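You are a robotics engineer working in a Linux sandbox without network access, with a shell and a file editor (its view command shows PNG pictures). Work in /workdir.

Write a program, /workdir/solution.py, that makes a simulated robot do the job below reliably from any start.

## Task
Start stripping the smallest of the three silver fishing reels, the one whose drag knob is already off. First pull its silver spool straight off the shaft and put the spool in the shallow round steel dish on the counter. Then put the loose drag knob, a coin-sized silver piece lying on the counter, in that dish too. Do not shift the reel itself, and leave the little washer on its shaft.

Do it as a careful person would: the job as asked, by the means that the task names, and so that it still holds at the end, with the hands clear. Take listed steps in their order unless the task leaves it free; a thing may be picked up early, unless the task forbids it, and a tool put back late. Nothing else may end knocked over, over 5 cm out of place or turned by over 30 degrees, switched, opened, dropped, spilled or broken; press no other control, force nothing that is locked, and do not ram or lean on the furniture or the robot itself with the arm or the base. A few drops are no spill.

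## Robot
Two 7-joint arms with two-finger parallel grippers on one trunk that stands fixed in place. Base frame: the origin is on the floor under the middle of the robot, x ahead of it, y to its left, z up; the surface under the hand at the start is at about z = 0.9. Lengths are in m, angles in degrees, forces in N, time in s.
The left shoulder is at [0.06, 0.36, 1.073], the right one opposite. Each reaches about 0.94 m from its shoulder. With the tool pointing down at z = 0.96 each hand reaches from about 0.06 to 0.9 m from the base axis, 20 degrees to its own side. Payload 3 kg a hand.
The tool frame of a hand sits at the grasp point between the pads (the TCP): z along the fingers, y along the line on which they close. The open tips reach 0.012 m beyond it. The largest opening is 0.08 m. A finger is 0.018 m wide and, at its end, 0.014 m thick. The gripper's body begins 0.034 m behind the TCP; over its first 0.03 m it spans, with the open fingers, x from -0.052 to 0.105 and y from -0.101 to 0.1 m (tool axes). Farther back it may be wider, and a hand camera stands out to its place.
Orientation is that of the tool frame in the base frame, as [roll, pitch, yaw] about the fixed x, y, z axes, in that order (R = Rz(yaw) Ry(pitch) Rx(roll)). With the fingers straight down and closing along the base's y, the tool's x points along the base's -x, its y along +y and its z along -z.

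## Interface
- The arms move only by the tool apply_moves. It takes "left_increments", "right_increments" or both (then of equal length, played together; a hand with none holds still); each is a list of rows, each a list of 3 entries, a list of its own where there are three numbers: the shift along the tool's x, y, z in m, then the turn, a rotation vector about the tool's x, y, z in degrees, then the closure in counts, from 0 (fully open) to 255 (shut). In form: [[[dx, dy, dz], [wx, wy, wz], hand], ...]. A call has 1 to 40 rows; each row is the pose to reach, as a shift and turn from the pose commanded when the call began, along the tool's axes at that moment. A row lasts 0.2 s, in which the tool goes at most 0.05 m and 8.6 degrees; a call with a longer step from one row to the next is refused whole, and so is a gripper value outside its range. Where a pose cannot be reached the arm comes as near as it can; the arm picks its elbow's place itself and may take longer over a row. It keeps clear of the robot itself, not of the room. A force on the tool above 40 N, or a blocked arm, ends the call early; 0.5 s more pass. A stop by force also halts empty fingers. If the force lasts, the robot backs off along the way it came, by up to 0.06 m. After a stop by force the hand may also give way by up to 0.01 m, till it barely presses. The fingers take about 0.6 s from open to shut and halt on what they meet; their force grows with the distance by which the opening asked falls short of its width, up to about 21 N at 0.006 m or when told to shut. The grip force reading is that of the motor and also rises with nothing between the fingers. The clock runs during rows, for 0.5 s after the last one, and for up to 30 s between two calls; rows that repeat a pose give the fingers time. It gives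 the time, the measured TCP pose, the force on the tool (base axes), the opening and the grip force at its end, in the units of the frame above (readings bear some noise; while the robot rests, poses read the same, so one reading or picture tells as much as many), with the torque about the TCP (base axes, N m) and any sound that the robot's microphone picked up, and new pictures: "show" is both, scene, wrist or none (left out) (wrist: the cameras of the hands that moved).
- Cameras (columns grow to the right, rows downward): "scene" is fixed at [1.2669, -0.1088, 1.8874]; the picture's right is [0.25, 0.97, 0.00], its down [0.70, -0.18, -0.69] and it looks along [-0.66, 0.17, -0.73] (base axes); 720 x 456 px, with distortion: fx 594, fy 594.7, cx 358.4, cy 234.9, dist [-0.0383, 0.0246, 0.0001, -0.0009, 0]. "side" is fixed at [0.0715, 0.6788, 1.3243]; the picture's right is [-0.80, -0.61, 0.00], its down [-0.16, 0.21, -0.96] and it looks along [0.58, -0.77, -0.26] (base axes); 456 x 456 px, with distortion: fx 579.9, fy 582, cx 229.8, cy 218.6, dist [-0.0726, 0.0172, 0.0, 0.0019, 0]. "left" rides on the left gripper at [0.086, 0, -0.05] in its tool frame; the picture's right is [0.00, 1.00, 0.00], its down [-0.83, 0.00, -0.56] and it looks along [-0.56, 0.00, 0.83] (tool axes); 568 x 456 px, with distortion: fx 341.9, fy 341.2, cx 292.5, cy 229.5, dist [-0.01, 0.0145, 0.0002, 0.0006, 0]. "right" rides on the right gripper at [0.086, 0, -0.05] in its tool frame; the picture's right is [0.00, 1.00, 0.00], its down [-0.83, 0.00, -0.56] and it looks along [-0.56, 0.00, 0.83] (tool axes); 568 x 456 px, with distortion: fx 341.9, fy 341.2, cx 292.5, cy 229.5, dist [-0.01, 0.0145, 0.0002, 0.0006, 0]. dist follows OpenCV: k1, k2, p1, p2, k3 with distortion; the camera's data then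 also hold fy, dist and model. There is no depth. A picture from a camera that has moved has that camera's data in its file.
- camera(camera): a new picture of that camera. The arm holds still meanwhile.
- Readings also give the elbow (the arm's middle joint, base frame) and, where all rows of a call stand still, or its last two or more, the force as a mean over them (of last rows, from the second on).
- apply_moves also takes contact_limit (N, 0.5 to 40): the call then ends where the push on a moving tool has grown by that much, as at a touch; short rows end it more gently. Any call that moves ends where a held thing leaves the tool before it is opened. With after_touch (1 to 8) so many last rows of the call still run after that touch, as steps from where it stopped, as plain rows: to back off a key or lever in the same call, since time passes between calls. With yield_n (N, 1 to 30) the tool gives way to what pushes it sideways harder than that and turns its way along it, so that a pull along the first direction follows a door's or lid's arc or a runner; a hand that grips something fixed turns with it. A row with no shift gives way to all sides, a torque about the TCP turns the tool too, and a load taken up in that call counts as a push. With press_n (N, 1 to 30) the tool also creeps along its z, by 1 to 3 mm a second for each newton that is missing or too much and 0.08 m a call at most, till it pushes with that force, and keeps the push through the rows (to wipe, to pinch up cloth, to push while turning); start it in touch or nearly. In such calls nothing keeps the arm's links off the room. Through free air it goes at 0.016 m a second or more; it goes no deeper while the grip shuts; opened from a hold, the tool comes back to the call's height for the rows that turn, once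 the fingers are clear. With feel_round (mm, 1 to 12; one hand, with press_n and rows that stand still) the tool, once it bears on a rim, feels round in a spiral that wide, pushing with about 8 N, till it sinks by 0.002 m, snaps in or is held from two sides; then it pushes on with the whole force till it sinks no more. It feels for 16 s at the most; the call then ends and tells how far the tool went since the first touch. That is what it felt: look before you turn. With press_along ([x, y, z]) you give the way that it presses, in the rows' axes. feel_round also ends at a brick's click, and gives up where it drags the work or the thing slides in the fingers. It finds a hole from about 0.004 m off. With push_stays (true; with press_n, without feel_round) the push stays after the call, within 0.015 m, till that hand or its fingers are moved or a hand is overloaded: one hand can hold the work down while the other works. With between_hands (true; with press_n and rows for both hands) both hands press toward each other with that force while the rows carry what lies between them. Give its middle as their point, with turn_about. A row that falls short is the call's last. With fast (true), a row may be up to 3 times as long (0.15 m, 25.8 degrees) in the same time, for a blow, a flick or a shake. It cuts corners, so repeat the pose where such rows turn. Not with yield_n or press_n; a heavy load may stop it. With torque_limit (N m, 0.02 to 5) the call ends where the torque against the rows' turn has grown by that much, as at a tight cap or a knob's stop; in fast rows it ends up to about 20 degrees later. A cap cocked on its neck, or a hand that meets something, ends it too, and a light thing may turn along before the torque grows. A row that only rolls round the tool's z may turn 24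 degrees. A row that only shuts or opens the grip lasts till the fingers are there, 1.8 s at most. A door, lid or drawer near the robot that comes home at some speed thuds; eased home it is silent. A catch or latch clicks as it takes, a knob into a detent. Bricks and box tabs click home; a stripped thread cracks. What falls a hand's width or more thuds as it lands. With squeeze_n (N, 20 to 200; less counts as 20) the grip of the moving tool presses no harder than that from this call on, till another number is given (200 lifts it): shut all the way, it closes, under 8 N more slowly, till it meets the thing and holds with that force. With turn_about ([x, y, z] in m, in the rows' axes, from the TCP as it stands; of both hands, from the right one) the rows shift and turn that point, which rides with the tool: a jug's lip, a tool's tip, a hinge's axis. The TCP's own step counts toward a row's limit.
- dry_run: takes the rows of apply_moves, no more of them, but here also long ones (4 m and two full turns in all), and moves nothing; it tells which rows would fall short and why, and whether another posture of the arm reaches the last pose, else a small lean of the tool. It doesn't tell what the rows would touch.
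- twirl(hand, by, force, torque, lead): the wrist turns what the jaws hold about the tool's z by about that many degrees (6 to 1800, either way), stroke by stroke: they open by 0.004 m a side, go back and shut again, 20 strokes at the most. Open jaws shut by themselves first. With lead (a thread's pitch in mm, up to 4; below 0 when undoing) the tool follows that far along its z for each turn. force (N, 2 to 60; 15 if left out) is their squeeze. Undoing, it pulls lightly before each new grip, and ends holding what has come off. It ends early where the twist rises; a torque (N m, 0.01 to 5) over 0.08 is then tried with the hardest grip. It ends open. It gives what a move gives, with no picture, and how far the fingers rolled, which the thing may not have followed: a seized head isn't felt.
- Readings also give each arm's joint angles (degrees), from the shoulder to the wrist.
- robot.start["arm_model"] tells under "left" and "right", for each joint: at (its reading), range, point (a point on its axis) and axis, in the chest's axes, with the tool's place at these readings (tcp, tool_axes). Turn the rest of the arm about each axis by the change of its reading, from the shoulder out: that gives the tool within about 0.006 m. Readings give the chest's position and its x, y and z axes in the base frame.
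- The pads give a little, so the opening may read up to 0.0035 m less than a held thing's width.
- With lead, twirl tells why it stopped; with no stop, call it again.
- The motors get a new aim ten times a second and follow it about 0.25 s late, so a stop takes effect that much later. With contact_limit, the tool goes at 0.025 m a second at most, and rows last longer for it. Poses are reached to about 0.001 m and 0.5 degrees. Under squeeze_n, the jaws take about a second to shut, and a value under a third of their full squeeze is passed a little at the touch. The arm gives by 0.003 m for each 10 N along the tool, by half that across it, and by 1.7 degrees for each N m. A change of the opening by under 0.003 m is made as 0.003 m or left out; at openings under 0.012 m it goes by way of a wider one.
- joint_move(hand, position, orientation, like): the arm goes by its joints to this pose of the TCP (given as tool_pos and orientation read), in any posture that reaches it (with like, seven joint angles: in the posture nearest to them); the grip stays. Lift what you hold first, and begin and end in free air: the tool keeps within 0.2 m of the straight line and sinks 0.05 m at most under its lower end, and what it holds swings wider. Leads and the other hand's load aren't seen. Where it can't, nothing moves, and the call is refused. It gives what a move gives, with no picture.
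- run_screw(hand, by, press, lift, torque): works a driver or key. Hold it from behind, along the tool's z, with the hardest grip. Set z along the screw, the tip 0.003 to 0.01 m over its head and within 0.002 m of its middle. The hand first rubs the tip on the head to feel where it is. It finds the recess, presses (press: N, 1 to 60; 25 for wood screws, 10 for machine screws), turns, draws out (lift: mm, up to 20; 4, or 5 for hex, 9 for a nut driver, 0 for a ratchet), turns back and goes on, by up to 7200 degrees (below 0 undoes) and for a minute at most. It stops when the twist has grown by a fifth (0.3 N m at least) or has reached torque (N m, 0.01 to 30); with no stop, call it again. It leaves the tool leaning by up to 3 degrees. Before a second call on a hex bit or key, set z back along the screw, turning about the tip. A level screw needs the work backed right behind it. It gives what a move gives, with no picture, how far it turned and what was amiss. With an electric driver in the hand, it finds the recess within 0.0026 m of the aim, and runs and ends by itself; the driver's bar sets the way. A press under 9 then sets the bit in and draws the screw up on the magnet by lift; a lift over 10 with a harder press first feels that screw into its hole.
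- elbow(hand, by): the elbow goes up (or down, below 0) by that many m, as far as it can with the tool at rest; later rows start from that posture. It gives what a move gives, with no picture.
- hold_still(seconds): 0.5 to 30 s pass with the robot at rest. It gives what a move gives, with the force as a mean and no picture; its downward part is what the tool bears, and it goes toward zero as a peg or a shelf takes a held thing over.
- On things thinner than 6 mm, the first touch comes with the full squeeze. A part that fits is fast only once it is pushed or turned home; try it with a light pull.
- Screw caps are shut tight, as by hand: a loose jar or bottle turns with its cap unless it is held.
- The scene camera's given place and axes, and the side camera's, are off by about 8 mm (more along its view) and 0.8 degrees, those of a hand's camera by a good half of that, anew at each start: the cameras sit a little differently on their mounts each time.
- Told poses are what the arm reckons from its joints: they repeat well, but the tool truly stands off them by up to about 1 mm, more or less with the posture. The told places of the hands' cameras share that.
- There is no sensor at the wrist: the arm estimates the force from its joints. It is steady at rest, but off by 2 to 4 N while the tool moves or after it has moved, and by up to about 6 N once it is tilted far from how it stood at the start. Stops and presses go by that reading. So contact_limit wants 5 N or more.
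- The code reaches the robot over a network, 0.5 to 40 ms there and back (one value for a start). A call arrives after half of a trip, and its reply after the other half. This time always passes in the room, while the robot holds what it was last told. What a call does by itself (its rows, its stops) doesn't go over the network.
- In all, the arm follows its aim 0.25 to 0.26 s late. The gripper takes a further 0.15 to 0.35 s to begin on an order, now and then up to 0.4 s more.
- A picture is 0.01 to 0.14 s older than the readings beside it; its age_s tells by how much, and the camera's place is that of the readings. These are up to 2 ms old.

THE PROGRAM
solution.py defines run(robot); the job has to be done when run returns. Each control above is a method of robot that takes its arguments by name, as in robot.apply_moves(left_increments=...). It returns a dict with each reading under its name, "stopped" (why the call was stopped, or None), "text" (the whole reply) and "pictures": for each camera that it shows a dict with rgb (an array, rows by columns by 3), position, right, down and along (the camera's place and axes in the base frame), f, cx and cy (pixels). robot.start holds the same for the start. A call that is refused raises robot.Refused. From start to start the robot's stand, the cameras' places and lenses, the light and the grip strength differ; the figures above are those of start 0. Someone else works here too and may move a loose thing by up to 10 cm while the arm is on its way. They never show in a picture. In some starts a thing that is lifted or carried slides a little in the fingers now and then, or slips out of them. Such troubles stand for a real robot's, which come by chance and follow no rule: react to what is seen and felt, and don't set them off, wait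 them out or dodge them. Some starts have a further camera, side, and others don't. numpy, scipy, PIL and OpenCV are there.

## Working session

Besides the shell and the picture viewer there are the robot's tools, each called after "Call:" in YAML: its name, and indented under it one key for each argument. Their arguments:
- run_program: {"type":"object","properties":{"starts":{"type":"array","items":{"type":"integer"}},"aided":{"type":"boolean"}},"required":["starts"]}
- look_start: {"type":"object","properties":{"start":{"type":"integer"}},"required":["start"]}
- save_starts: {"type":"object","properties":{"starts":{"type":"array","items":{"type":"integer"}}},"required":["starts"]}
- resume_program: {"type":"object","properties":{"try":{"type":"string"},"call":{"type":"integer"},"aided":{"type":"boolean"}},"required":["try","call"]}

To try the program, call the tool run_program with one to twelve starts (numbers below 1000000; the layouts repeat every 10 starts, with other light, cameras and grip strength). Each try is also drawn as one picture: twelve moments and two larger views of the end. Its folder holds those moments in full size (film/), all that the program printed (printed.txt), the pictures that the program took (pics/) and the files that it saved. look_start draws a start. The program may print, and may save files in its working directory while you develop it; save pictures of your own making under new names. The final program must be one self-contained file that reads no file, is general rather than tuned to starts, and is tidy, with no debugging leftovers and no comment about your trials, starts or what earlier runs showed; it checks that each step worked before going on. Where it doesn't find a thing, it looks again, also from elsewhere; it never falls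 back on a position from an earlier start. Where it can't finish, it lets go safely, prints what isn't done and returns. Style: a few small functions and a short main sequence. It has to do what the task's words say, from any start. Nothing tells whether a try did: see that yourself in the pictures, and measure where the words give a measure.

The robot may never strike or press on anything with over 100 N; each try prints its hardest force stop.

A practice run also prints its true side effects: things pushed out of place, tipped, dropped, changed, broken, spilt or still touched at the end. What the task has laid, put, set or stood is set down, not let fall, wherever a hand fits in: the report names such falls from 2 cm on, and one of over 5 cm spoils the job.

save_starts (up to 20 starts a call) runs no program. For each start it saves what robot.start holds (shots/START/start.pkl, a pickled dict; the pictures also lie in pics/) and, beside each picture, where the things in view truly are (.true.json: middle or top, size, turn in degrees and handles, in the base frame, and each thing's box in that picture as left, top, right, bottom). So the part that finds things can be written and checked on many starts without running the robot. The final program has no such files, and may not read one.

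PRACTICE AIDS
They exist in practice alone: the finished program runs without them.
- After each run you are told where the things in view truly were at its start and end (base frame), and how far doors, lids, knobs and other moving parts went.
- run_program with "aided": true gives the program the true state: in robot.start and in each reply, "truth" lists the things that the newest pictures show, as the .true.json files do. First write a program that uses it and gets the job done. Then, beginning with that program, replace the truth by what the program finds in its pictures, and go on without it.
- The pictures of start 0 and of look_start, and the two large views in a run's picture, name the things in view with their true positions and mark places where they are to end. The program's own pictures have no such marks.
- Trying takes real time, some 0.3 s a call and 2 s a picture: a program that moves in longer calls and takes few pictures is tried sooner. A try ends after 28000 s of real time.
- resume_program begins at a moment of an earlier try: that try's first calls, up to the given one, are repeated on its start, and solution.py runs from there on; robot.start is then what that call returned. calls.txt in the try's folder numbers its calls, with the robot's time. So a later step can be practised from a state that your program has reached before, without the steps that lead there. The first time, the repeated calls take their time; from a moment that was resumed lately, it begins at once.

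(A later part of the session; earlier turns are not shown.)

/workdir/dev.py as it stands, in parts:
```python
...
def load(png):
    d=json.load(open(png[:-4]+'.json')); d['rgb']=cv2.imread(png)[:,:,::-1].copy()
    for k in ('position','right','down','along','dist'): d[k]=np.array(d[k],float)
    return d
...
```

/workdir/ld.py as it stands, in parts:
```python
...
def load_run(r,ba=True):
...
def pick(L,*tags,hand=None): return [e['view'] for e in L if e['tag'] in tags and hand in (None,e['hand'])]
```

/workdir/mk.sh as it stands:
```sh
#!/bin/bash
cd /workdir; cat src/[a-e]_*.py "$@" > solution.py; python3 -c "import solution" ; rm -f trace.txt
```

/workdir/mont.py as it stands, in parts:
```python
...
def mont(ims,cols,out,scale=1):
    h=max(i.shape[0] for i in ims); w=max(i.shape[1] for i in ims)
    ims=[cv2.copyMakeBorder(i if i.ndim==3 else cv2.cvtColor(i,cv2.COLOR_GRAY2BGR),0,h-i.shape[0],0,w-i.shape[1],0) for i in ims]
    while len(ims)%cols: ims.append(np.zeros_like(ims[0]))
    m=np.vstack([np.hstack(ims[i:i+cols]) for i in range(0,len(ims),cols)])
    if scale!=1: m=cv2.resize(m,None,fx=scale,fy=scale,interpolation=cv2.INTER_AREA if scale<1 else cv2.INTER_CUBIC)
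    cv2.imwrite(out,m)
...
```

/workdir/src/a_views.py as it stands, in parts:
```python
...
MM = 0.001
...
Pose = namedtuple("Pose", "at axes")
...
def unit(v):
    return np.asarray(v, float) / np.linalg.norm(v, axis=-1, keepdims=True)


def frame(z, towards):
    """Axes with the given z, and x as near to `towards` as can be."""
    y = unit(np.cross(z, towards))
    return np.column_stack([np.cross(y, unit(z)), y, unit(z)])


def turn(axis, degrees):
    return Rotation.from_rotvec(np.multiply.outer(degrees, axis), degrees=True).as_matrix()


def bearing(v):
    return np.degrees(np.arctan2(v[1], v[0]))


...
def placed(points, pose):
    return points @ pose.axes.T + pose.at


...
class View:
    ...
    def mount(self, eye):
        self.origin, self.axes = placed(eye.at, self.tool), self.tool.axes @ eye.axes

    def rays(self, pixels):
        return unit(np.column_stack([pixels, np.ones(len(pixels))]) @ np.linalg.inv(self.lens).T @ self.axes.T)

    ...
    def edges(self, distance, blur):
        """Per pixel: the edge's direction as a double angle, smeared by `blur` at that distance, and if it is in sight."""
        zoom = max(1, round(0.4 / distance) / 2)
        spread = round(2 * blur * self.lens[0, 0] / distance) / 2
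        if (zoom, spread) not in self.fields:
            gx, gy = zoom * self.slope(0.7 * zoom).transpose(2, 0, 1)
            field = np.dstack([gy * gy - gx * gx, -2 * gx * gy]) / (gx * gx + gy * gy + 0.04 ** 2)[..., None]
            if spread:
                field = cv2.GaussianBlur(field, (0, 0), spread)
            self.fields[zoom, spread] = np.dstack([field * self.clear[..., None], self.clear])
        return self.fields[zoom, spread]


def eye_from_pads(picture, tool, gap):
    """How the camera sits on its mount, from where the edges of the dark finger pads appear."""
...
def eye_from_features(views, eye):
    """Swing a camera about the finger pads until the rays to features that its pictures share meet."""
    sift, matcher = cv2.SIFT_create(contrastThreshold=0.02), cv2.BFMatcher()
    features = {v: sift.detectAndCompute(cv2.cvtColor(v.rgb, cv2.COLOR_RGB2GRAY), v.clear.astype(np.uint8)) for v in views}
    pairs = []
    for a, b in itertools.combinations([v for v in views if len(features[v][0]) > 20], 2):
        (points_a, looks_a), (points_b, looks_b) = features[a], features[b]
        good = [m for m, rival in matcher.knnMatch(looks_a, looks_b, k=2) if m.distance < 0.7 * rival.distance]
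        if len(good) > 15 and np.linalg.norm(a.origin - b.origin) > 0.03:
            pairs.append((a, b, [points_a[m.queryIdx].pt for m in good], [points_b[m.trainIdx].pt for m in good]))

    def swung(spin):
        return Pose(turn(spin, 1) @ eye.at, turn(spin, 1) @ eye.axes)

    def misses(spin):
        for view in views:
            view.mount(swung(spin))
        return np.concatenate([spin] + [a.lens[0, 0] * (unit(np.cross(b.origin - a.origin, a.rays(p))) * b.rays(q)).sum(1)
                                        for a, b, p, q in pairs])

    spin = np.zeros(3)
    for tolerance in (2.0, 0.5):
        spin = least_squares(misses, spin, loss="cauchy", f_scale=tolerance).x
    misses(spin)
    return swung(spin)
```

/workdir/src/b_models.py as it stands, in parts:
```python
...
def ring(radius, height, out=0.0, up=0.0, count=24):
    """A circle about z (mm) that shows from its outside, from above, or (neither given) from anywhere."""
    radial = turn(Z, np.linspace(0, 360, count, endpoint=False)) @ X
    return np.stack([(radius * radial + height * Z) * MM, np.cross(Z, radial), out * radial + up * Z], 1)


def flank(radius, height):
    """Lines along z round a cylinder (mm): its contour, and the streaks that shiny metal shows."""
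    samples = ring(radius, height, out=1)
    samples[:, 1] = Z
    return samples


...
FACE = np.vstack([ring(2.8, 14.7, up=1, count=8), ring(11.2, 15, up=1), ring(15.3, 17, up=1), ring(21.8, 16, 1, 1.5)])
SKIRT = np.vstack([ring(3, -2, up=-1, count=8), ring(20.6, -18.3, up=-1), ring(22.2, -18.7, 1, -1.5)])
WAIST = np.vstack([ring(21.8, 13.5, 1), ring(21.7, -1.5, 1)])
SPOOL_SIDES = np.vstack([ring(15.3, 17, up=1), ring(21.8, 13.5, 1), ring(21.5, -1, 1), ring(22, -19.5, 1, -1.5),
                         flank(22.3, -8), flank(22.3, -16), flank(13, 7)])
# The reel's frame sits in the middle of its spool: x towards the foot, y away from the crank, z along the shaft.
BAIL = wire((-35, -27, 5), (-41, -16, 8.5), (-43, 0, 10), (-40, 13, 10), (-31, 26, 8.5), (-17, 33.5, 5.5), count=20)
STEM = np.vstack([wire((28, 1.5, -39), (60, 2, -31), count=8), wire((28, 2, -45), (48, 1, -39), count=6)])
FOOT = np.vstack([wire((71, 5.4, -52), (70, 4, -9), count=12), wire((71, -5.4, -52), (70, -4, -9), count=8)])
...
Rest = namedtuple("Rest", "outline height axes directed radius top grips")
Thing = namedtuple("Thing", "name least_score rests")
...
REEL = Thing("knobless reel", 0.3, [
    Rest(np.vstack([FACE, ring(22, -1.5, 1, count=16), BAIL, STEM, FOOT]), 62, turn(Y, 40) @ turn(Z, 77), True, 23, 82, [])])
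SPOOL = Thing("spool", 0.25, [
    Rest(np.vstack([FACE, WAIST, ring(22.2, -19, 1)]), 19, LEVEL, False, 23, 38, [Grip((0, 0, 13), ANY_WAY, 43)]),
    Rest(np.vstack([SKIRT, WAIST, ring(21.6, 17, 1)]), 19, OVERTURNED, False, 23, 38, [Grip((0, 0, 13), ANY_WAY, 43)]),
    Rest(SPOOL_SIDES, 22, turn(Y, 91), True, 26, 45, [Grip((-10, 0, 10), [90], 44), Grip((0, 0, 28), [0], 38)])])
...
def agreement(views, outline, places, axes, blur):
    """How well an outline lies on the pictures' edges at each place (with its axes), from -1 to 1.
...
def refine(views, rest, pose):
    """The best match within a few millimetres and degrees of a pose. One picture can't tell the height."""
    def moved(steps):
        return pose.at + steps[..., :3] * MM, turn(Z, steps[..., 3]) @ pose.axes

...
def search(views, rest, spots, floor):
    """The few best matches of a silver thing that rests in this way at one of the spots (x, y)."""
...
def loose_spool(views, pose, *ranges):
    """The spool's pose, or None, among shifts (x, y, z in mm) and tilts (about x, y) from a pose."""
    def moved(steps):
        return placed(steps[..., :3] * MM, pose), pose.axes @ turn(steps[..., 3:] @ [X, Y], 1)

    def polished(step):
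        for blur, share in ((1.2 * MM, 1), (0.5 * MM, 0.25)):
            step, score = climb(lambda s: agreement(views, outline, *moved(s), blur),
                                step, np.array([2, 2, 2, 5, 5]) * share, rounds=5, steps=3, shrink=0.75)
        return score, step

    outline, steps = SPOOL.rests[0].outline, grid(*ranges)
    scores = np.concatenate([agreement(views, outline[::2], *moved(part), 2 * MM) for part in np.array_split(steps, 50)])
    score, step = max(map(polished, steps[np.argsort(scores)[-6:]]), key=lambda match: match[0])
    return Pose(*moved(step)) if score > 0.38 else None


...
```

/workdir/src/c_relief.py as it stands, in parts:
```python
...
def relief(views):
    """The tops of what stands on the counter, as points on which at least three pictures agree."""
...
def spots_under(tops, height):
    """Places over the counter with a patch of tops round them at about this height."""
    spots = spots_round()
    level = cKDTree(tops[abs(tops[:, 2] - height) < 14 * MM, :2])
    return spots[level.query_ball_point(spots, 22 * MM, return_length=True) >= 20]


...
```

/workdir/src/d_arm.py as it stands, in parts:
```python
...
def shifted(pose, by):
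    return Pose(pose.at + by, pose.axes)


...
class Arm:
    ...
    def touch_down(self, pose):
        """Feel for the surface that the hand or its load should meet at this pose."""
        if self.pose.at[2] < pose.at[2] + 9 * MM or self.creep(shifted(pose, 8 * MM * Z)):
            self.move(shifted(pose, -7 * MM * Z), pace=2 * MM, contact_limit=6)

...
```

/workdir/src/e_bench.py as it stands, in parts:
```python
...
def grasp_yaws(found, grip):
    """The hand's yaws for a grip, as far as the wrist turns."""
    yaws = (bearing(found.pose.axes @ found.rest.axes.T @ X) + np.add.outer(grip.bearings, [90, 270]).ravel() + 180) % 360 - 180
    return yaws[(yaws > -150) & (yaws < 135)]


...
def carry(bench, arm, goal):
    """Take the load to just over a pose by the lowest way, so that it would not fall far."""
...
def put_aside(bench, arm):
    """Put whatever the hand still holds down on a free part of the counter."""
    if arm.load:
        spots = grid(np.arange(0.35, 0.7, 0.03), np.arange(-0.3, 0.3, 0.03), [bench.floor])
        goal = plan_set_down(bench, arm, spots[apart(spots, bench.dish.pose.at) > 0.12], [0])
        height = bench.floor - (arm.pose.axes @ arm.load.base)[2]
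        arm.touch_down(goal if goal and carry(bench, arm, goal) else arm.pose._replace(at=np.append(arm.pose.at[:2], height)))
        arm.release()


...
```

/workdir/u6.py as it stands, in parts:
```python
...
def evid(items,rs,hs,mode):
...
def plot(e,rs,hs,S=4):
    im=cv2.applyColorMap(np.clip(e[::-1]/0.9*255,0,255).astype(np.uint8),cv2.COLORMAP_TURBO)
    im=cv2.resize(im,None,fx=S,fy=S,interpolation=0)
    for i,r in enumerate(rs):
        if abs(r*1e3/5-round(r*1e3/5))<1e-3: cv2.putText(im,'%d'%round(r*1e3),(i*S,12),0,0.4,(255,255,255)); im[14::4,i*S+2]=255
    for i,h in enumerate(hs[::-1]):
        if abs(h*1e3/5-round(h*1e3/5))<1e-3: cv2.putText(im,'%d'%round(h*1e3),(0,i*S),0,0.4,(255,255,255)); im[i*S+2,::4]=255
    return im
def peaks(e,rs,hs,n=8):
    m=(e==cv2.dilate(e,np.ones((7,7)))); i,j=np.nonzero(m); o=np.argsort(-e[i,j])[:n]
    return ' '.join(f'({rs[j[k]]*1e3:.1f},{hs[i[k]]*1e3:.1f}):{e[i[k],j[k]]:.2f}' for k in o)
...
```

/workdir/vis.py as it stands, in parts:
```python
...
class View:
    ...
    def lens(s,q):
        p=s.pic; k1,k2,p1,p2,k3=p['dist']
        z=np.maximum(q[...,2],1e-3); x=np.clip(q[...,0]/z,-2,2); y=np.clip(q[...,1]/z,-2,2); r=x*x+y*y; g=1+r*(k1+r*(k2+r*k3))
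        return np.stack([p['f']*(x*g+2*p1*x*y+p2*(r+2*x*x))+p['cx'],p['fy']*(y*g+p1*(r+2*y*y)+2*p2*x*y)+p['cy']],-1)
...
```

View /workdir/v/a.png

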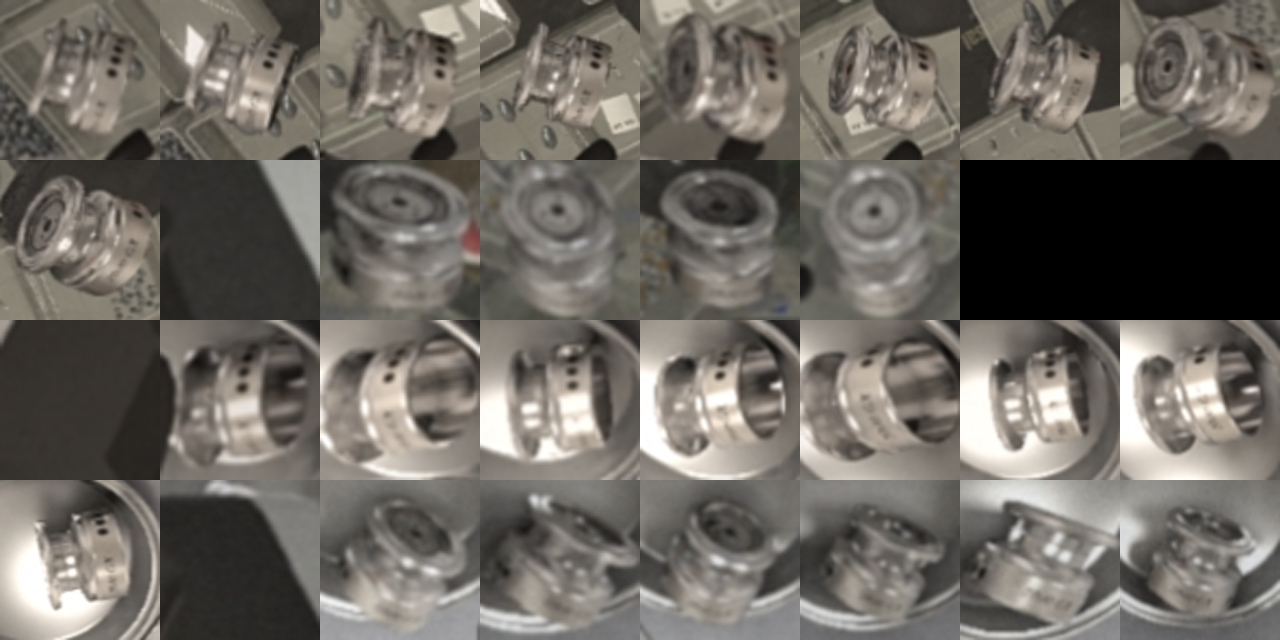

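```bash
cd /workdir; cat > x3.py <<'EOF'
from u6 import *
L=load_run('runs/027_start4')
S=pick(L,'survey'); S2=S[20:40]; S3=S[40:60]
rest=SPOOL.rests[2]
def P(x,y,z,az): az=np.radians(az); return Pose(np.array([x,y,z]),frame([np.cos(az),np.sin(az),-0.02],Z))
L9=load_run('runs/010_start9'); print(sorted(set(e['tag'] for e in L9)),len(pick(L9,'survey')))
sets=[(S2,P(.6825,.187,.921,-138)),(S3,P(.483,-.03,.924,-138)),(pick(L9,'spool'),P(.51,.092,.9222,125)),(pick(L,'pick_up'),P(.6825,.187,.921,-138))]
cands={'old':SPOOL_SIDES}
cands['upright']=SPOOL.rests[0].outline
cands['face+skirt+waist']=np.vstack([FACE,SKIRT,WAIST])
cands['f+s+w+fl']=np.vstack([FACE,SKIRT,WAIST,flank(22.3,-8),flank(22.3,-16),flank(13,7)])
out=[]
for V,p in sets:
    r=[]
    for n,o in cands.items():
        f=refine(V,rest._replace(outline=o),p); r.append(f'{n} {f.score:.2f}{((f.pose.at-p.at)*1e3).round(1)}')
    print(len(V),r)
    out.append((V,refine(V,rest._replace(outline=cands['f+s+w+fl']),p).pose))
rs=np.arange(1,27,0.25)*1e-3; hs=np.arange(-22,22,0.25)*1e-3; ims=[]
for mode in ('side','top','under'):
    for V,p in out[:3]:
        e=evid([(v,p) for v in V],rs,hs,mode); ims.append(plot(e,rs,hs,3)); print(mode,peaks(e,rs,hs,7))
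mont(ims,5,'v/a.png',0.8)
EOF
python3 x3.py
```

```text
['spool', 'start', 'survey'] 20
20 ['old 0.33[-0.9  0.6 -1.3]', 'upright 0.40[-1.3  0.1 -1. ]', 'face+skirt+waist 0.39[-1.7  0.2 -0.6]', 'f+s+w+fl 0.32[-1.   0.4 -1.4]']
20 ['old 0.29[-0.6  0.3 -0.9]', 'upright 0.32[-0.6 -0.1 -0.4]', 'face+skirt+waist 0.30[-0.2  0.  -0.8]', 'f+s+w+fl 0.26[-0.4  0.6 -1.3]']
7 ['old 0.30[-0.6  1.1 -2.2]', 'upright 0.32[-0.7  1.5 -2. ]', 'face+skirt+waist 0.29[-0.9  1.6 -1.3]', 'f+s+w+fl 0.29[-0.8  1.4 -1.6]']
3 ['old 0.29[ 0.7 -0.2 -1.9]', 'upright 0.13[-1.1  0.5 -1.2]', 'face+skirt+waist 0.12[-1.7  1.2 -0.4]', 'f+s+w+fl 0.25[-1.   0.4 -0.6]']
side (15.5,17.2):0.65 (2.5,14.5):0.60 (10.8,16.2):0.53 (20.5,-20.2):0.52 (22.0,13.2):0.47 (22.2,16.8):0.37 (17.5,-1.5):0.35
side (21.0,17.8):0.51 (18.0,18.8):0.48 (23.0,13.8):0.47 (20.8,-19.5):0.45 (21.2,0.0):0.36 (12.0,14.2):0.35 (4.0,15.0):0.29
side (20.2,-20.2):0.58 (16.0,17.8):0.52 (3.3,14.8):0.48 (21.0,16.5):0.44 (11.5,16.5):0.42 (2.8,-2.0):0.42 (22.0,13.0):0.41
top (15.5,17.0):0.64 (3.0,15.2):0.64 (10.0,15.5):0.55 (18.5,19.5):0.52 (22.8,17.2):0.44 (19.8,11.2):0.32 (21.5,-19.0):0.27
top (14.5,17.5):0.53 (3.5,15.0):0.46 (8.8,12.2):0.38 (18.8,20.0):0.37 (12.2,14.2):0.37 (23.8,14.5):0.35 (22.5,16.8):0.34
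top (15.0,17.0):0.67 (17.2,18.0):0.59 (3.3,15.0):0.53 (21.5,16.5):0.52 (10.2,15.2):0.51 (11.8,13.8):0.49 (7.8,15.5):0.46
under (1.0,-22.0):0.00 (1.2,-22.0):0.00 (1.5,-22.0):0.00 (1.8,-22.0):0.00 (2.0,-22.0):0.00 (2.3,-22.0):0.00 (2.5,-22.0):0.00
under (20.8,-19.2):0.52 (22.0,15.8):0.35 (16.2,-16.0):0.22 (21.5,-0.2):0.22 (26.8,-18.0):0.21 (17.0,-21.5):0.19 (9.0,-13.0):0.18
under (1.0,-22.0):0.00 (1.2,-22.0):0.00 (1.5,-22.0):0.00 (1.8,-22.0):0.00 (2.0,-22.0):0.00 (2.3,-22.0):0.00 (2.5,-22.0):0.00
```

```bash
cd /workdir; cat > x4.py <<'EOF'
from u6 import *
L=load_run('runs/027_start4',ba=False)
S=pick(L,'survey')
for h in ('left','right'):
    V=pick(L,'survey',hand=h)[:10]; e0=[e for e in L if e['hand']==h][0]
    eye=eye_from_features(V,eye_from_pads(e0['pic'],Pose(e0['p'],e0['R']),e0['gap']))
    for e in L:
        if e['hand']==h: e['view'].mount(eye)
S2=S[20:40]; S3=S[40:60]
rest=SPOOL.rests[2]
def P(x,y,z,az): az=np.radians(az); return Pose(np.array([x,y,z]),frame([np.cos(az),np.sin(az),-0.02],Z))
L9=load_run('runs/010_start9')
sets=[(S2,P(.6825,.187,.921,-138)),(S3,P(.483,-.03,.924,-138)),(pick(L9,'spool'),P(.51,.092,.9222,125)),(pick(L,'pick_up'),P(.6825,.187,.921,-138)),(pick(L,'pick_up')[-1:],P(.6825,.187,.920,-138))]
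RIM=ring(20.8,-19.8,1,-1.5)
c={'old':SPOOL_SIDES}
c['A']=np.vstack([FACE,WAIST,RIM])
c['B']=np.vstack([FACE,WAIST,RIM,flank(22.3,-12)])
c['C']=np.vstack([FACE,WAIST,RIM,flank(22.3,-12),flank(13,7)])
c['D']=np.vstack([FACE,ring(22,13.3,1),RIM,flank(22.3,-12)])
c['E']=np.vstack([FACE,ring(22,13.3,1),RIM,flank(22.3,-8),flank(22.3,-16)])
c['F']=np.vstack([FACE,ring(22,13.3,1),RIM,flank(22.3,-12),flank(13,7)])
c['G']=np.vstack([ring(2.8, 14.7, up=1, count=8),ring(15.3, 17, up=1),ring(21.8, 16, 1, 1.5),ring(22,13.3,1),RIM,flank(22.3,-12)])
spots=[]
for V in (S2,S3):
    spots.append(spots_under(relief(V),0.94)); print(len(spots[-1]))
for n,o in c.items():
    r=rest._replace(outline=o)
    t=[refine(V,r,p).score for V,p in sets]
    f=[];g=[]
    for (V,p),sp in zip(sets,spots):
        far=np.linalg.norm(sp-p.at[:2],axis=1)>0.03
        m=max(search(V,r,sp[far],0.9),key=lambda m:m.score); f.append(f'{m.score:.2f}@{(m.pose.at*1e3).round()}')
        m=max(search(V,r,sp,0.9),key=lambda m:m.score); g.append(f'{m.score:.2f}@{(m.pose.at*1e3).round()}{bearing(m.pose.axes[:,2]):.0f}')
    print(n,np.round(t,2),f,g,flush=True)
EOF
time python3 x4.py
```

```text
3358
3010
old [0.27 0.28 0.3  0.29 0.31] ['0.20@[651. 392. 923.]', '0.17@[626. 392. 923.]'] ['0.26@[682. 188. 920.]-139', '0.29@[483. -31. 921.]-138']
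A [0.31 0.35 0.31 0.12 0.17] ['0.22@[618. 375. 922.]', '0.22@[ 713. -318.  923.]'] ['0.32@[680. 188. 922.]-137', '0.36@[483. -31. 922.]-139']
B [0.31 0.33 0.37 0.31 0.33] ['0.23@[643. 359. 923.]', '0.20@[ 709. -310.  924.]'] ['0.31@[682. 188. 920.]-139', '0.34@[483. -31. 922.]-138']
C [0.29 0.3  0.33 0.29 0.34] ['0.21@[645. 357. 923.]', '0.17@[676. 352. 923.]'] ['0.29@[681. 188. 921.]-138', '0.31@[483. -31. 922.]-138']
D [0.33 0.33 0.38 0.34 0.36] ['0.26@[644. 357. 923.]', '0.19@[646. 357. 924.]'] ['0.32@[680. 189. 922.]-136', '0.34@[483. -31. 922.]-138']
E [0.31 0.31 0.34 0.33 0.34] ['0.28@[645. 360. 921.]', '0.23@[651. 389. 921.]'] ['0.31@[680. 188. 922.]-136', '0.32@[483. -31. 922.]-138']
F [0.3  0.31 0.35 0.31 0.36] ['0.24@[644. 357. 923.]', '0.22@[677. 353. 922.]'] ['0.30@[680. 188. 922.]-136', '0.31@[483. -31. 922.]-138']
G [0.33 0.35 0.41 0.35 0.41] ['0.26@[644. 357. 923.]', '0.22@[641. 388. 919.]'] ['0.33@[683. 188. 918.]-140', '0.37@[483. -31. 921.]-138']
real	7m18.907s
user	7m23.049s
sys	0m5.811s
```

```bash
cd /workdir; grep -h "best_match spool" runs/01[89]*/trace.txt runs/02*/trace.txt | awk '{print $5}' | cut -c1-4 | sort | tr '\n' ' '; python3 - <<'EOF'
import re
p='/workdir/src/b_models.py'; s=open(p).read()
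old=s[s.index("SPOOL_SIDES = "):s.index("# The reel's frame")]
s=s.replace(old,"SPOOL_SIDES = np.vstack([FACE, WAIST, ring(20.8, -19.8, 1, -1.5), flank(22.3, -12)])\n")
s=s.replace('SPOOL = Thing("spool", 0.25,','SPOOL = Thing("spool", 0.26,')
open(p,'w').write(s)
EOF
./mk.sh devlog.py; awk 'length>120{print FILENAME": "FNR": "length}' src/*.py
```

```text
0.26 0.29 0.44 0.47 0.50 0.51 0.51 0.52 0.52 0.53 0.53 0.53 0.53 0.53 0.55 0.55 0.56 0.56 None None None None None None src/a_views.py: 127: 123
src/a_views.py: 166: 123
src/a_views.py: 180: 122
src/b_models.py: 53: 125
src/b_models.py: 145: 121
src/e_bench.py: 224: 128
src/e_bench.py: 364: 126
```

```bash
cd /workdir; python3 - <<'EOF'
def rep(p,a,b):
    s=open(p).read(); assert s.count(a)==1,(p,a); open(p,'w').write(s.replace(a,b))
A='/workdir/src/a_views.py';B='/workdir/src/b_models.py';E='/workdir/src/e_bench.py'
rep(A,'''"""Per pixel: the edge's direction as a double angle, smeared by `blur` at that distance, and if it is in sight."""''',
 '''"""Per pixel: the edge's direction as a double angle, smeared by `blur` at that distance; and if it shows."""''')
rep(A,'''    features = {v: sift.detectAndCompute(cv2.cvtColor(v.rgb, cv2.COLOR_RGB2GRAY), v.clear.astype(np.uint8)) for v in views}
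''','''    features = {v: sift.detectAndCompute(cv2.cvtColor(v.rgb, cv2.COLOR_RGB2GRAY), v.clear.astype(np.uint8))
                for v in views}
''')
rep(A,'''        return np.concatenate([spin] + [a.lens[0, 0] * (unit(np.cross(b.origin - a.origin, a.rays(p))) * b.rays(q)).sum(1)
                                        for a, b, p, q in pairs])
''','''        pixels = [a.lens[0, 0] * (unit(np.cross(b.origin - a.origin, a.rays(p))) * b.rays(q)).sum(1)
                  for a, b, p, q in pairs]
        return np.concatenate([spin] + pixels)
''')
rep(B,'''    Rest(np.vstack([FACE, ring(22, -1.5, 1, count=16), BAIL, STEM, FOOT]), 62, turn(Y, 40) @ turn(Z, 77), True, 23, 82, [])])
''','''    Rest(np.vstack([FACE, ring(22, -1.5, 1, count=16), BAIL, STEM, FOOT]),
         62, turn(Y, 40) @ turn(Z, 77), True, 23, 82, [])])
''')
rep(B,'''    scores = np.concatenate([agreement(views, outline[::2], *moved(part), 2 * MM) for part in np.array_split(steps, 50)])
    score, step = max(map(polished, steps[np.argsort(scores)[-6:]]), key=lambda match: match[0])
''','''    scores = [agreement(views, outline[::2], *moved(part), 2 * MM) for part in np.array_split(steps, 50)]
    score, step = max(map(polished, steps[np.concatenate(scores).argsort()[-6:]]), key=lambda match: match[0])
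''')
rep(E,'''    yaws = (bearing(found.pose.axes @ found.rest.axes.T @ X) + np.add.outer(grip.bearings, [90, 270]).ravel() + 180) % 360 - 180
''','''    yaws = bearing(found.pose.axes @ found.rest.axes.T @ X) + np.add.outer(grip.bearings, [90, 270]).ravel()
    yaws = (yaws + 180) % 360 - 180
''')
rep(E,'''        height = bench.floor - (arm.pose.axes @ arm.load.base)[2]
        arm.touch_down(goal if goal and carry(bench, arm, goal) else arm.pose._replace(at=np.append(arm.pose.at[:2], height)))
''','''        if not (goal and carry(bench, arm, goal)) and arm.load:
            goal = shifted(arm.pose, (bench.floor - placed(arm.load.base, arm.pose)[2]) * Z)
        if arm.load:
            arm.touch_down(goal)
''')
EOF
./mk.sh devlog.py; awk 'length>120{print FILENAME": "FNR": "length}' src/*.py
```

```text
(no output)
```

Call:
run_program:
  starts: [11,12,13,14,15,16,17,19]
  aided: true

```text
start 11: the program ran to its end; ended at 344 s after 215 calls; force stops 0; side effects: none; picture: runs/028_start11/film.png
truly, at the start (base frame, m): small silver reel middle [0.694, 0.114, 0.938], turned -103.0 degrees; small silver reel spool middle [0.722, 0.13, 0.962], turned -103.0 degrees; parts dish middle [0.473, -0.05, 0.911], turned -90.0 degrees; small silver reel drag knob middle [0.757, 0.035, 0.906], turned -90.0 degrees; bronze reel bail middle [0.701, 0.398, 1.0], turned to -0.0 degrees (shut 0.0, open 118.0); bronze reel drag knob middle [0.678, 0.427, 1.002], turned -93.0 degrees; medium silver reel drag knob middle [0.773, -0.131, 0.99], turned -129.0 degrees; crumpled tissue middle [0.665, -0.223, 0.912], its own corners [[0.686, -0.152, 0.911], [0.731, -0.171, 0.914], [0.639, -0.289, 0.9], [0.619, -0.294, 0.91]], 20% lying open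; bronze reel spool middle [0.682, 0.409, 0.98], turned -93.0 degrees; small silver reel bail middle [0.741, 0.142, 0.959], turned to -0.0 degrees (shut 0.0, open 118.0); medium silver reel spool middle [0.766, -0.146, 0.97], turned -129.0 degrees; large silver reel bail middle [0.748, -0.29, 0.996], turned to -0.0 degrees (shut 0.0, open 118.0); small silver reel rotor middle [0.723, 0.118, 0.946], turned to -0.0 degrees (shut 0.0, open 360.0); bronze reel rotor middle [0.686, 0.394, 0.96], turned to -0.0 degrees (shut 0.0, open 360.0); large silver reel drag knob middle [0.777, -0.266, 1.005], turned -115.0 degrees; medium silver reel rotor middle [0.761, -0.159, 0.953], turned to -0.0 degrees (shut 0.0, open 360.0)
truly, at the end (base frame, m): small silver reel middle [0.694, 0.113, 0.938], turned -103.0 degrees; small silver reel spool middle [0.455, -0.06, 0.923], turned -148.0 degrees; parts dish middle [0.474, -0.05, 0.911], turned -89.0 degrees; small silver reel drag knob middle [0.494, -0.037, 0.91], turned -150.0 degrees; bronze reel drag knob middle [0.678, 0.427, 1.002], turned -93.0 degrees; bronze reel spool middle [0.682, 0.409, 0.98], turned -93.0 degrees; bronze reel bail middle [0.701, 0.398, 1.0], turned to -0.0 degrees (shut 0.0, open 118.0); bronze reel rotor middle [0.686, 0.394, 0.96], turned to -0.0 degrees (shut 0.0, open 360.0); bronze reel middle [0.648, 0.382, 0.949], turned -93.0 degrees; bronze reel anti-reverse switch middle [0.714, 0.377, 0.944], turned to -22.0 degrees (shut -22.0, open 22.0); bronze reel crank middle [0.688, 0.416, 0.917], turned to -0.0 degrees (shut 0.0, open 360.0); large silver reel bail middle [0.748, -0.29, 0.996], turned to -0.0 degrees (shut 0.0, open 118.0); bronze reel grip middle [0.691, 0.471, 0.917],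 turned to 0.0 degrees (shut 0.0, open 360.0); crumpled tissue middle [0.665, -0.223, 0.912], its own corners [[0.686, -0.152, 0.911], [0.731, -0.171, 0.914], [0.639, -0.289, 0.9], [0.619, -0.294, 0.91]], 20% lying open; large silver reel drag knob middle [0.777, -0.266, 1.005], turned -115.0 degrees; pen middle [0.71, -0.41, 0.904], turned -145.0 degrees
truly, parts that move: bronze reel bail turns from 0 (shut) to 118 (open) degrees: -0 at the start, -0 to -0 on the way, -0 at the end; small silver reel bail turns from 0 (shut) to 118 (open) degrees: -0 at the start, -0 to -0 on the way, -0 at the end; large silver reel bail turns from 0 (shut) to 118 (open) degrees: -0 at the start, -0 to -0 on the way, -0 at the end; small silver reel rotor turns from 0 (shut) to 360 (open) degrees: -0 at the start, -3.4 to 0.2 on the way, -0.2 at the end; bronze reel rotor turns from 0 (shut) to 360 (open) degrees: -0 at the start, -0 to -0 on the way, -0 at the end; medium silver reel rotor turns from 0 (shut) to 360 (open) degrees: -0 at the start, -0 to -0 on the way, -0 at the end; bronze reel anti-reverse switch turns from -22 (shut) to 22 (open) degrees: -22 at the start, -22 to -22 on the way, -22 at the end; bronze reel crank turns from 0 (shut) to 360 (open) degrees: -0 at the start, -0 to -0 on the way, -0 at the end

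start 12: the program ran to its end; ended at 457 s after 325 calls; force stops 0; side effects: none; picture: runs/028_start12/film.png
truly, at the start (base frame, m): small silver reel middle [0.694, 0.064, 0.938], turned -103.0 degrees; small silver reel spool middle [0.722, 0.081, 0.962], turned -103.0 degrees; parts dish middle [0.473, -0.1, 0.911], turned -90.0 degrees; small silver reel drag knob middle [0.757, -0.015, 0.906], turned -90.0 degrees; large silver reel bail middle [0.748, -0.34, 0.996], turned to -0.0 degrees (shut 0.0, open 118.0); large silver reel drag knob middle [0.777, -0.316, 1.005], turned -115.0 degrees; bronze reel bail middle [0.701, 0.348, 1.0], turned to -0.0 degrees (shut 0.0, open 118.0); medium silver reel drag knob middle [0.773, -0.181, 0.99], turned -129.0 degrees; large silver reel spool middle [0.775, -0.335, 0.982], turned -115.0 degrees; bronze reel drag knob middle [0.678, 0.378, 1.002], turned -93.0 degrees; small silver reel bail middle [0.741, 0.093, 0.959], turned to -0.0 degrees (shut 0.0, open 118.0); bronze reel spool middle [0.682, 0.36, 0.98], turned -93.0 degrees; medium silver reel spool middle [0.766, -0.196, 0.97], turned -129.0 degrees; small silver reel rotor middle [0.723, 0.068, 0.946], turned to -0.0 degrees (shut 0.0, open 360.0); medium silver reel bail middle [0.788, -0.208, 0.979], turned to -0.0 degrees (shut 0.0, open 118.0); bronze reel rotor middle [0.686, 0.344, 0.96], turned to -0.0 degrees (shut 0.0, open 360.0)
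truly, at the end (base frame, m): small silver reel middle [0.692, 0.064, 0.938], turned -104.0 degrees; small silver reel spool middle [0.457, -0.11, 0.923], turned -149.0 degrees; parts dish middle [0.474, -0.1, 0.911], turned -90.0 degrees; small silver reel drag knob middle [0.495, -0.088, 0.91], turned 3.0 degrees; bronze reel drag knob middle [0.678, 0.378, 1.002], turned -93.0 degrees; bronze reel spool middle [0.682, 0.36, 0.98], turned -93.0 degrees; bronze reel bail middle [0.701, 0.348, 1.0], turned to -0.0 degrees (shut 0.0, open 118.0); bronze reel rotor middle [0.686, 0.344, 0.96], turned to -0.0 degrees (shut 0.0, open 360.0); crumpled tissue middle [0.665, -0.272, 0.912], its own corners [[0.686, -0.201, 0.911], [0.731, -0.221, 0.914], [0.639, -0.338, 0.9], [0.619, -0.344, 0.91]], 20% lying open; bronze reel middle [0.648, 0.332, 0.949], turned -93.0 degrees; large silver reel bail middle [0.748, -0.34, 0.996], turned to -0.0 degrees (shut 0.0, open 118.0); bronze reel crank middle [0.688, 0.367, 0.917], turned to -0.0 degrees (shut 0.0, open 360.0); bronze reel anti-reverse switch middle [0.714, 0.328, 0.944], turned to -22.0 degrees (shut -22.0, open 22.0); bronze reel grip middle [0.691, 0.421, 0.917], turned to 0.0 degrees (shut 0.0, open 360.0); medium silver reel drag knob middle [0.773, -0.181, 0.99], turned -129.0 degrees; banner middle [0.548, 0.67, 0.983], its own corners [[0.455, 0.846, 0.982], [0.396, 0.554, 0.979], [0.634, 0.5, 0.981], [0.693, 0.793, 0.984]], 100% lying open
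truly, parts that move: large silver reel bail turns from 0 (shut) to 118 (open) degrees: -0 at the start, -0 to -0 on the way, -0 at the end; bronze reel bail turns from 0 (shut) to 118 (open) degrees: -0 at the start, -0 to -0 on the way, -0 at the end; small silver reel bail turns from 0 (shut) to 118 (open) degrees: -0 at the start, -0 to -0 on the way, -0 at the end; small silver reel rotor turns from 0 (shut) to 360 (open) degrees: -0 at the start, -3.3 to -0 on the way, -3.2 at the end; medium silver reel bail turns from 0 (shut) to 118 (open) degrees: -0 at the start, -0 to -0 on the way, -0 at the end; bronze reel rotor turns from 0 (shut) to 360 (open) degrees: -0 at the start, -0 to -0 on the way, -0 at the end; medium silver reel rotor turns from 0 (shut) to 360 (open) degrees: -0 at the start, -0 to -0 on the way, -0 at the end; large silver reel rotor turns from 0 (shut) to 360 (open) degrees: 0 at the start, 0 to 0 on the way, 0 at the end

start 13: the program ran to its end; ended at 441 s after 264 calls; force stops 0; side effects: none; picture: runs/028_start13/film.png
truly, at the start (base frame, m): small silver reel middle [0.644, 0.064, 0.938], turned -103.0 degrees; small silver reel spool middle [0.672, 0.08, 0.962], turned -103.0 degrees; parts dish middle [0.423, -0.1, 0.911], turned -90.0 degrees; small silver reel drag knob middle [0.707, -0.015, 0.906], turned -90.0 degrees; bronze reel bail middle [0.651, 0.348, 1.0], turned to -0.0 degrees (shut 0.0, open 118.0); bronze reel drag knob middle [0.628, 0.377, 1.002], turned -93.0 degrees; medium silver reel drag knob middle [0.723, -0.181, 0.99], turned -129.0 degrees; bronze reel spool middle [0.632, 0.359, 0.98], turned -93.0 degrees; medium silver reel spool middle [0.716, -0.196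, 0.97], turned -129.0 degrees; medium silver reel bail middle [0.738, -0.208, 0.979], turned to -0.0 degrees (shut 0.0, open 118.0); bronze reel rotor middle [0.636, 0.344, 0.96], turned to -0.0 degrees (shut 0.0, open 360.0); large silver reel drag knob middle [0.727, -0.316, 1.005], turned -115.0 degrees; large silver reel bail middle [0.698, -0.34, 0.996], turned to -0.0 degrees (shut 0.0, open 118.0); medium silver reel rotor middle [0.711, -0.209, 0.953], turned to -0.0 degrees (shut 0.0, open 360.0); bronze reel middle [0.598, 0.332, 0.949], turned -93.0 degrees; large silver reel spool middle [0.725, -0.335, 0.982], turned -115.0 degrees
truly, at the end (base frame, m): small silver reel middle [0.642, 0.063, 0.938], turned -105.0 degrees; small silver reel spool middle [0.406, -0.113, 0.923], turned -155.0 degrees; parts dish middle [0.425, -0.101, 0.911], turned -91.0 degrees; small silver reel drag knob middle [0.445, -0.089, 0.91], turned -152.0 degrees; bronze reel drag knob middle [0.628, 0.377, 1.002], turned -93.0 degrees; bronze reel spool middle [0.632, 0.359, 0.98], turned -93.0 degrees; bronze reel bail middle [0.651, 0.348, 1.0], turned to -0.0 degrees (shut 0.0, open 118.0); bronze reel rotor middle [0.636, 0.344, 0.96], turned to -0.0 degrees (shut 0.0, open 360.0); large silver reel bail middle [0.698, -0.34, 0.996], turned to -0.0 degrees (shut 0.0, open 118.0); bronze reel middle [0.598, 0.332, 0.949], turned -93.0 degrees; bronze reel anti-reverse switch middle [0.664, 0.327, 0.944], turned to -22.0 degrees (shut -22.0, open 22.0); bronze reel crank middle [0.638, 0.366, 0.917], turned to -0.0 degrees (shut 0.0, open 360.0); bronze reel grip middle [0.641, 0.421, 0.917], turned to 0.0 degrees (shut 0.0, open 360.0); large silver reel drag knob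 middle [0.727, -0.316, 1.005], turned -115.0 degrees; crumpled tissue middle [0.615, -0.273, 0.912], its own corners [[0.636, -0.202, 0.911], [0.681, -0.221, 0.914], [0.589, -0.338, 0.9], [0.569, -0.344, 0.91]], 20% lying open; large silver reel spool middle [0.725, -0.335, 0.982], turned -115.0 degrees
truly, parts that move: bronze reel bail turns from 0 (shut) to 118 (open) degrees: -0 at the start, -0 to -0 on the way, -0 at the end; medium silver reel bail turns from 0 (shut) to 118 (open) degrees: -0 at the start, -0 to -0 on the way, -0 at the end; bronze reel rotor turns from 0 (shut) to 360 (open) degrees: -0 at the start, -0 to -0 on the way, -0 at the end; large silver reel bail turns from 0 (shut) to 118 (open) degrees: -0 at the start, -0 to -0 on the way, -0 at the end; medium silver reel rotor turns from 0 (shut) to 360 (open) degrees: -0 at the start, -0 to -0 on the way, -0 at the end; medium silver reel anti-reverse switch turns from -22 (shut) to 22 (open) degrees: -22 at the start, -22 to -22 on the way, -22 at the end; bronze reel anti-reverse switch turns from -22 (shut) to 22 (open) degrees: -22 at the start, -22 to -22 on the way, -22 at the end; bronze reel crank turns from 0 (shut) to 360 (open) degrees: -0 at the start, -0 to -0 on the way, -0 at the end

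start 14: the program ran to its end; ended at 441 s after 272 calls; force stops 0; side effects: none; picture: runs/028_start14/film.png
truly, at the start (base frame, m): small silver reel middle [0.694, 0.114, 0.938], turned -103.0 degrees; small silver reel spool middle [0.722, 0.131, 0.962], turned -103.0 degrees; parts dish middle [0.473, -0.05, 0.911], turned -90.0 degrees; small silver reel drag knob middle [0.757, 0.035, 0.906], turned -90.0 degrees; bronze reel drag knob middle [0.678, 0.428, 1.002], turned -93.0 degrees; bronze reel bail middle [0.701, 0.398, 1.0], turned to -0.0 degrees (shut 0.0, open 118.0); bronze reel spool middle [0.682, 0.41, 0.98], turned -93.0 degrees; bronze reel rotor middle [0.686, 0.394, 0.96], turned to -0.0 degrees (shut 0.0, open 360.0); bronze reel middle [0.648, 0.382, 0.949], turned -93.0 degrees; bronze reel crank middle [0.688, 0.417, 0.917], turned to -0.0 degrees (shut 0.0, open 360.0); small silver reel bail middle [0.741, 0.143, 0.959], turned to -0.0 degrees (shut 0.0, open 118.0); small silver reel rotor middle [0.723, 0.118, 0.946], turned to -0.0 degrees (shut 0.0, open 360.0); bronze reel grip middle [0.691, 0.471, 0.917], turned to 0.0 degrees (shut 0.0, open 360.0); small silver reel grip middle [0.737, 0.177, 0.913], turned to 0.0 degrees (shut 0.0, open 360.0); small silver reel crank middle [0.728, 0.135, 0.913], turned to -0.0 degrees (shut 0.0, open 360.0); small silver reel anti-reverse switch middle [0.742, 0.102, 0.934], turned to -22.0 degrees (shut -22.0, open 22.0)
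truly, at the end (base frame, m): small silver reel middle [0.692, 0.112, 0.938], turned -106.0 degrees; small silver reel spool middle [0.473, -0.03, 0.923], turned 162.0 degrees; parts dish middle [0.474, -0.049, 0.911], turned -90.0 degrees; small silver reel drag knob middle [0.474, -0.074, 0.91], turned -105.0 degrees; bronze reel drag knob middle [0.678, 0.428, 1.002], turned -93.0 degrees; bronze reel spool middle [0.682, 0.41, 0.98], turned -93.0 degrees; bronze reel bail middle [0.701, 0.398, 1.0], turned to -0.0 degrees (shut 0.0, open 118.0); bronze reel rotor middle [0.686, 0.394, 0.96], turned to -0.0 degrees (shut 0.0, open 360.0); bronze reel middle [0.648, 0.382, 0.949], turned -93.0 degrees; bronze reel anti-reverse switch middle [0.714, 0.378, 0.944], turned to -22.0 degrees (shut -22.0, open 22.0); bronze reel crank middle [0.688, 0.417, 0.917], turned to -0.0 degrees (shut 0.0, open 360.0); large silver reel bail middle [0.748, -0.29, 0.996], turned to -0.0 degrees (shut 0.0, open 118.0); bronze reel grip middle [0.691, 0.471, 0.917], turned to 0.0 degrees (shut 0.0, open 360.0); crumpled tissue middle [0.665, -0.222, 0.912], its own corners [[0.686, -0.151, 0.911], [0.731, -0.171, 0.914], [0.639, -0.288, 0.9], [0.619, -0.294, 0.91]], 20% lying open; pen middle [0.71, -0.41, 0.904], turned -145.0 degrees; large silver reel drag knob middle [0.777, -0.266, 1.005], turned -115.0 degrees
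truly, parts that move: bronze reel bail turns from 0 (shut) to 118 (open) degrees: -0 at the start, -0 to -0 on the way, -0 at the end; bronze reel rotor turns from 0 (shut) to 360 (open) degrees: -0 at the start, -0 to -0 on the way, -0 at the end; bronze reel crank turns from 0 (shut) to 360 (open) degrees: -0 at the start, -0 to -0 on the way, -0 at the end; small silver reel bail turns from 0 (shut) to 118 (open) degrees: -0 at the start, -0 to -0 on the way, -0 at the end; small silver reel rotor turns from 0 (shut) to 360 (open) degrees: -0 at the start, -3.4 to -0 on the way, -3.4 at the end; bronze reel grip turns from 0 (shut) to 360 (open) degrees: 0 at the start, 0 to 0 on the way, 0 at the end; small silver reel grip turns from 0 (shut) to 360 (open) degrees: 0 at the start, -2.9 to 4.8 on the way, 0.1 at the end; small silver reel crank turns from 0 (shut) to 360 (open) degrees: -0 at the start, -0.7 to -0 on the way, -0.6 at the end

start 15: the simulator could not run this start; take another

start 16: the simulator could not run this start; take another

start 17: the simulator could not run this start; take another

start 19: the program ran to its end; ended at 305 s after 203 calls; force stops 0; side effects: none; picture: runs/028_start19/film.png
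truly, at the start (base frame, m): small silver reel middle [0.644, 0.064, 0.938], turned -103.0 degrees; small silver reel spool middle [0.672, 0.08, 0.962], turned -103.0 degrees; parts dish middle [0.423, -0.1, 0.911], turned -90.0 degrees; small silver reel drag knob middle [0.707, -0.015, 0.906], turned -90.0 degrees; large silver reel bail middle [0.698, -0.34, 0.996], turned to -0.0 degrees (shut 0.0, open 118.0); large silver reel drag knob middle [0.727, -0.316, 1.005], turned -115.0 degrees; large silver reel spool middle [0.725, -0.335, 0.982], turned -115.0 degrees; large silver reel rotor middle [0.723, -0.352, 0.962], turned to 0.0 degrees (shut 0.0, open 360.0); medium silver reel drag knob middle [0.723, -0.181, 0.99], turned -129.0 degrees; medium silver reel bail middle [0.738, -0.208, 0.979], turned to -0.0 degrees (shut 0.0, open 118.0); bronze reel bail middle [0.651, 0.348, 1.0], turned to -0.0 degrees (shut 0.0, open 118.0); bronze reel drag knob middle [0.628, 0.377, 1.002], turned -93.0 degrees; medium silver reel spool middle [0.716, -0.196, 0.97], turned -129.0 degrees; bronze reel spool middle [0.632, 0.359, 0.98], turned -93.0 degrees; medium silver reel rotor middle [0.711, -0.209, 0.953], turned to -0.0 degrees (shut 0.0, open 360.0); large silver reel middle [0.687, -0.35, 0.951], turned -115.0 degrees
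truly, at the end (base frame, m): small silver reel middle [0.643, 0.062, 0.938], turned -105.0 degrees; small silver reel spool middle [0.405, -0.11, 0.923], turned -150.0 degrees; parts dish middle [0.424, -0.101, 0.911], turned -91.0 degrees; small silver reel drag knob middle [0.445, -0.09, 0.91], turned -151.0 degrees; bronze reel drag knob middle [0.628, 0.377, 1.002], turned -93.0 degrees; bronze reel spool middle [0.632, 0.359, 0.98], turned -93.0 degrees; bronze reel bail middle [0.651, 0.348, 1.0], turned to -0.0 degrees (shut 0.0, open 118.0); bronze reel rotor middle [0.636, 0.344, 0.96], turned to -0.0 degrees (shut 0.0, open 360.0); large silver reel bail middle [0.698, -0.34, 0.996], turned to -0.0 degrees (shut 0.0, open 118.0); bronze reel middle [0.598, 0.332, 0.949], turned -93.0 degrees; bronze reel anti-reverse switch middle [0.664, 0.327, 0.944], turned to -22.0 degrees (shut -22.0, open 22.0); bronze reel crank middle [0.638, 0.366, 0.917], turned to -0.0 degrees (shut 0.0, open 360.0); bronze reel grip middle [0.641, 0.421, 0.917], turned to 0.0 degrees (shut 0.0, open 360.0); large silver reel drag knob middle [0.727, -0.316, 1.005], turned -115.0 degrees; crumpled tissue middle [0.615, -0.273, 0.912], its own corners [[0.636, -0.202, 0.911], [0.681, -0.221, 0.914], [0.589, -0.338, 0.9], [0.569, -0.344, 0.91]], 20% lying open; large silver reel spool middle [0.725, -0.335, 0.982], turned -115.0 degrees
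truly, parts that move: large silver reel bail turns from 0 (shut) to 118 (open) degrees: -0 at the start, -0 to -0 on the way, -0 at the end; large silver reel rotor turns from 0 (shut) to 360 (open) degrees: 0 at the start, 0 to 0 on the way, 0 at the end; medium silver reel bail turns from 0 (shut) to 118 (open) degrees: -0 at the start, -0 to -0 on the way, -0 at the end; bronze reel bail turns from 0 (shut) to 118 (open) degrees: -0 at the start, -0 to -0 on the way, -0 at the end; medium silver reel rotor turns from 0 (shut) to 360 (open) degrees: -0 at the start, -0 to -0 on the way, -0 at the end; bronze reel rotor turns from 0 (shut) to 360 (open) degrees: -0 at the start, -0 to -0 on the way, -0 at the end; bronze reel anti-reverse switch turns from -22 (shut) to 22 (open) degrees: -22 at the start, -22 to -22 on the way, -22 at the end; bronze reel crank turns from 0 (shut) to 360 (open) degrees: -0 at the start, -0 to -0 on the way, -0 at the end
```

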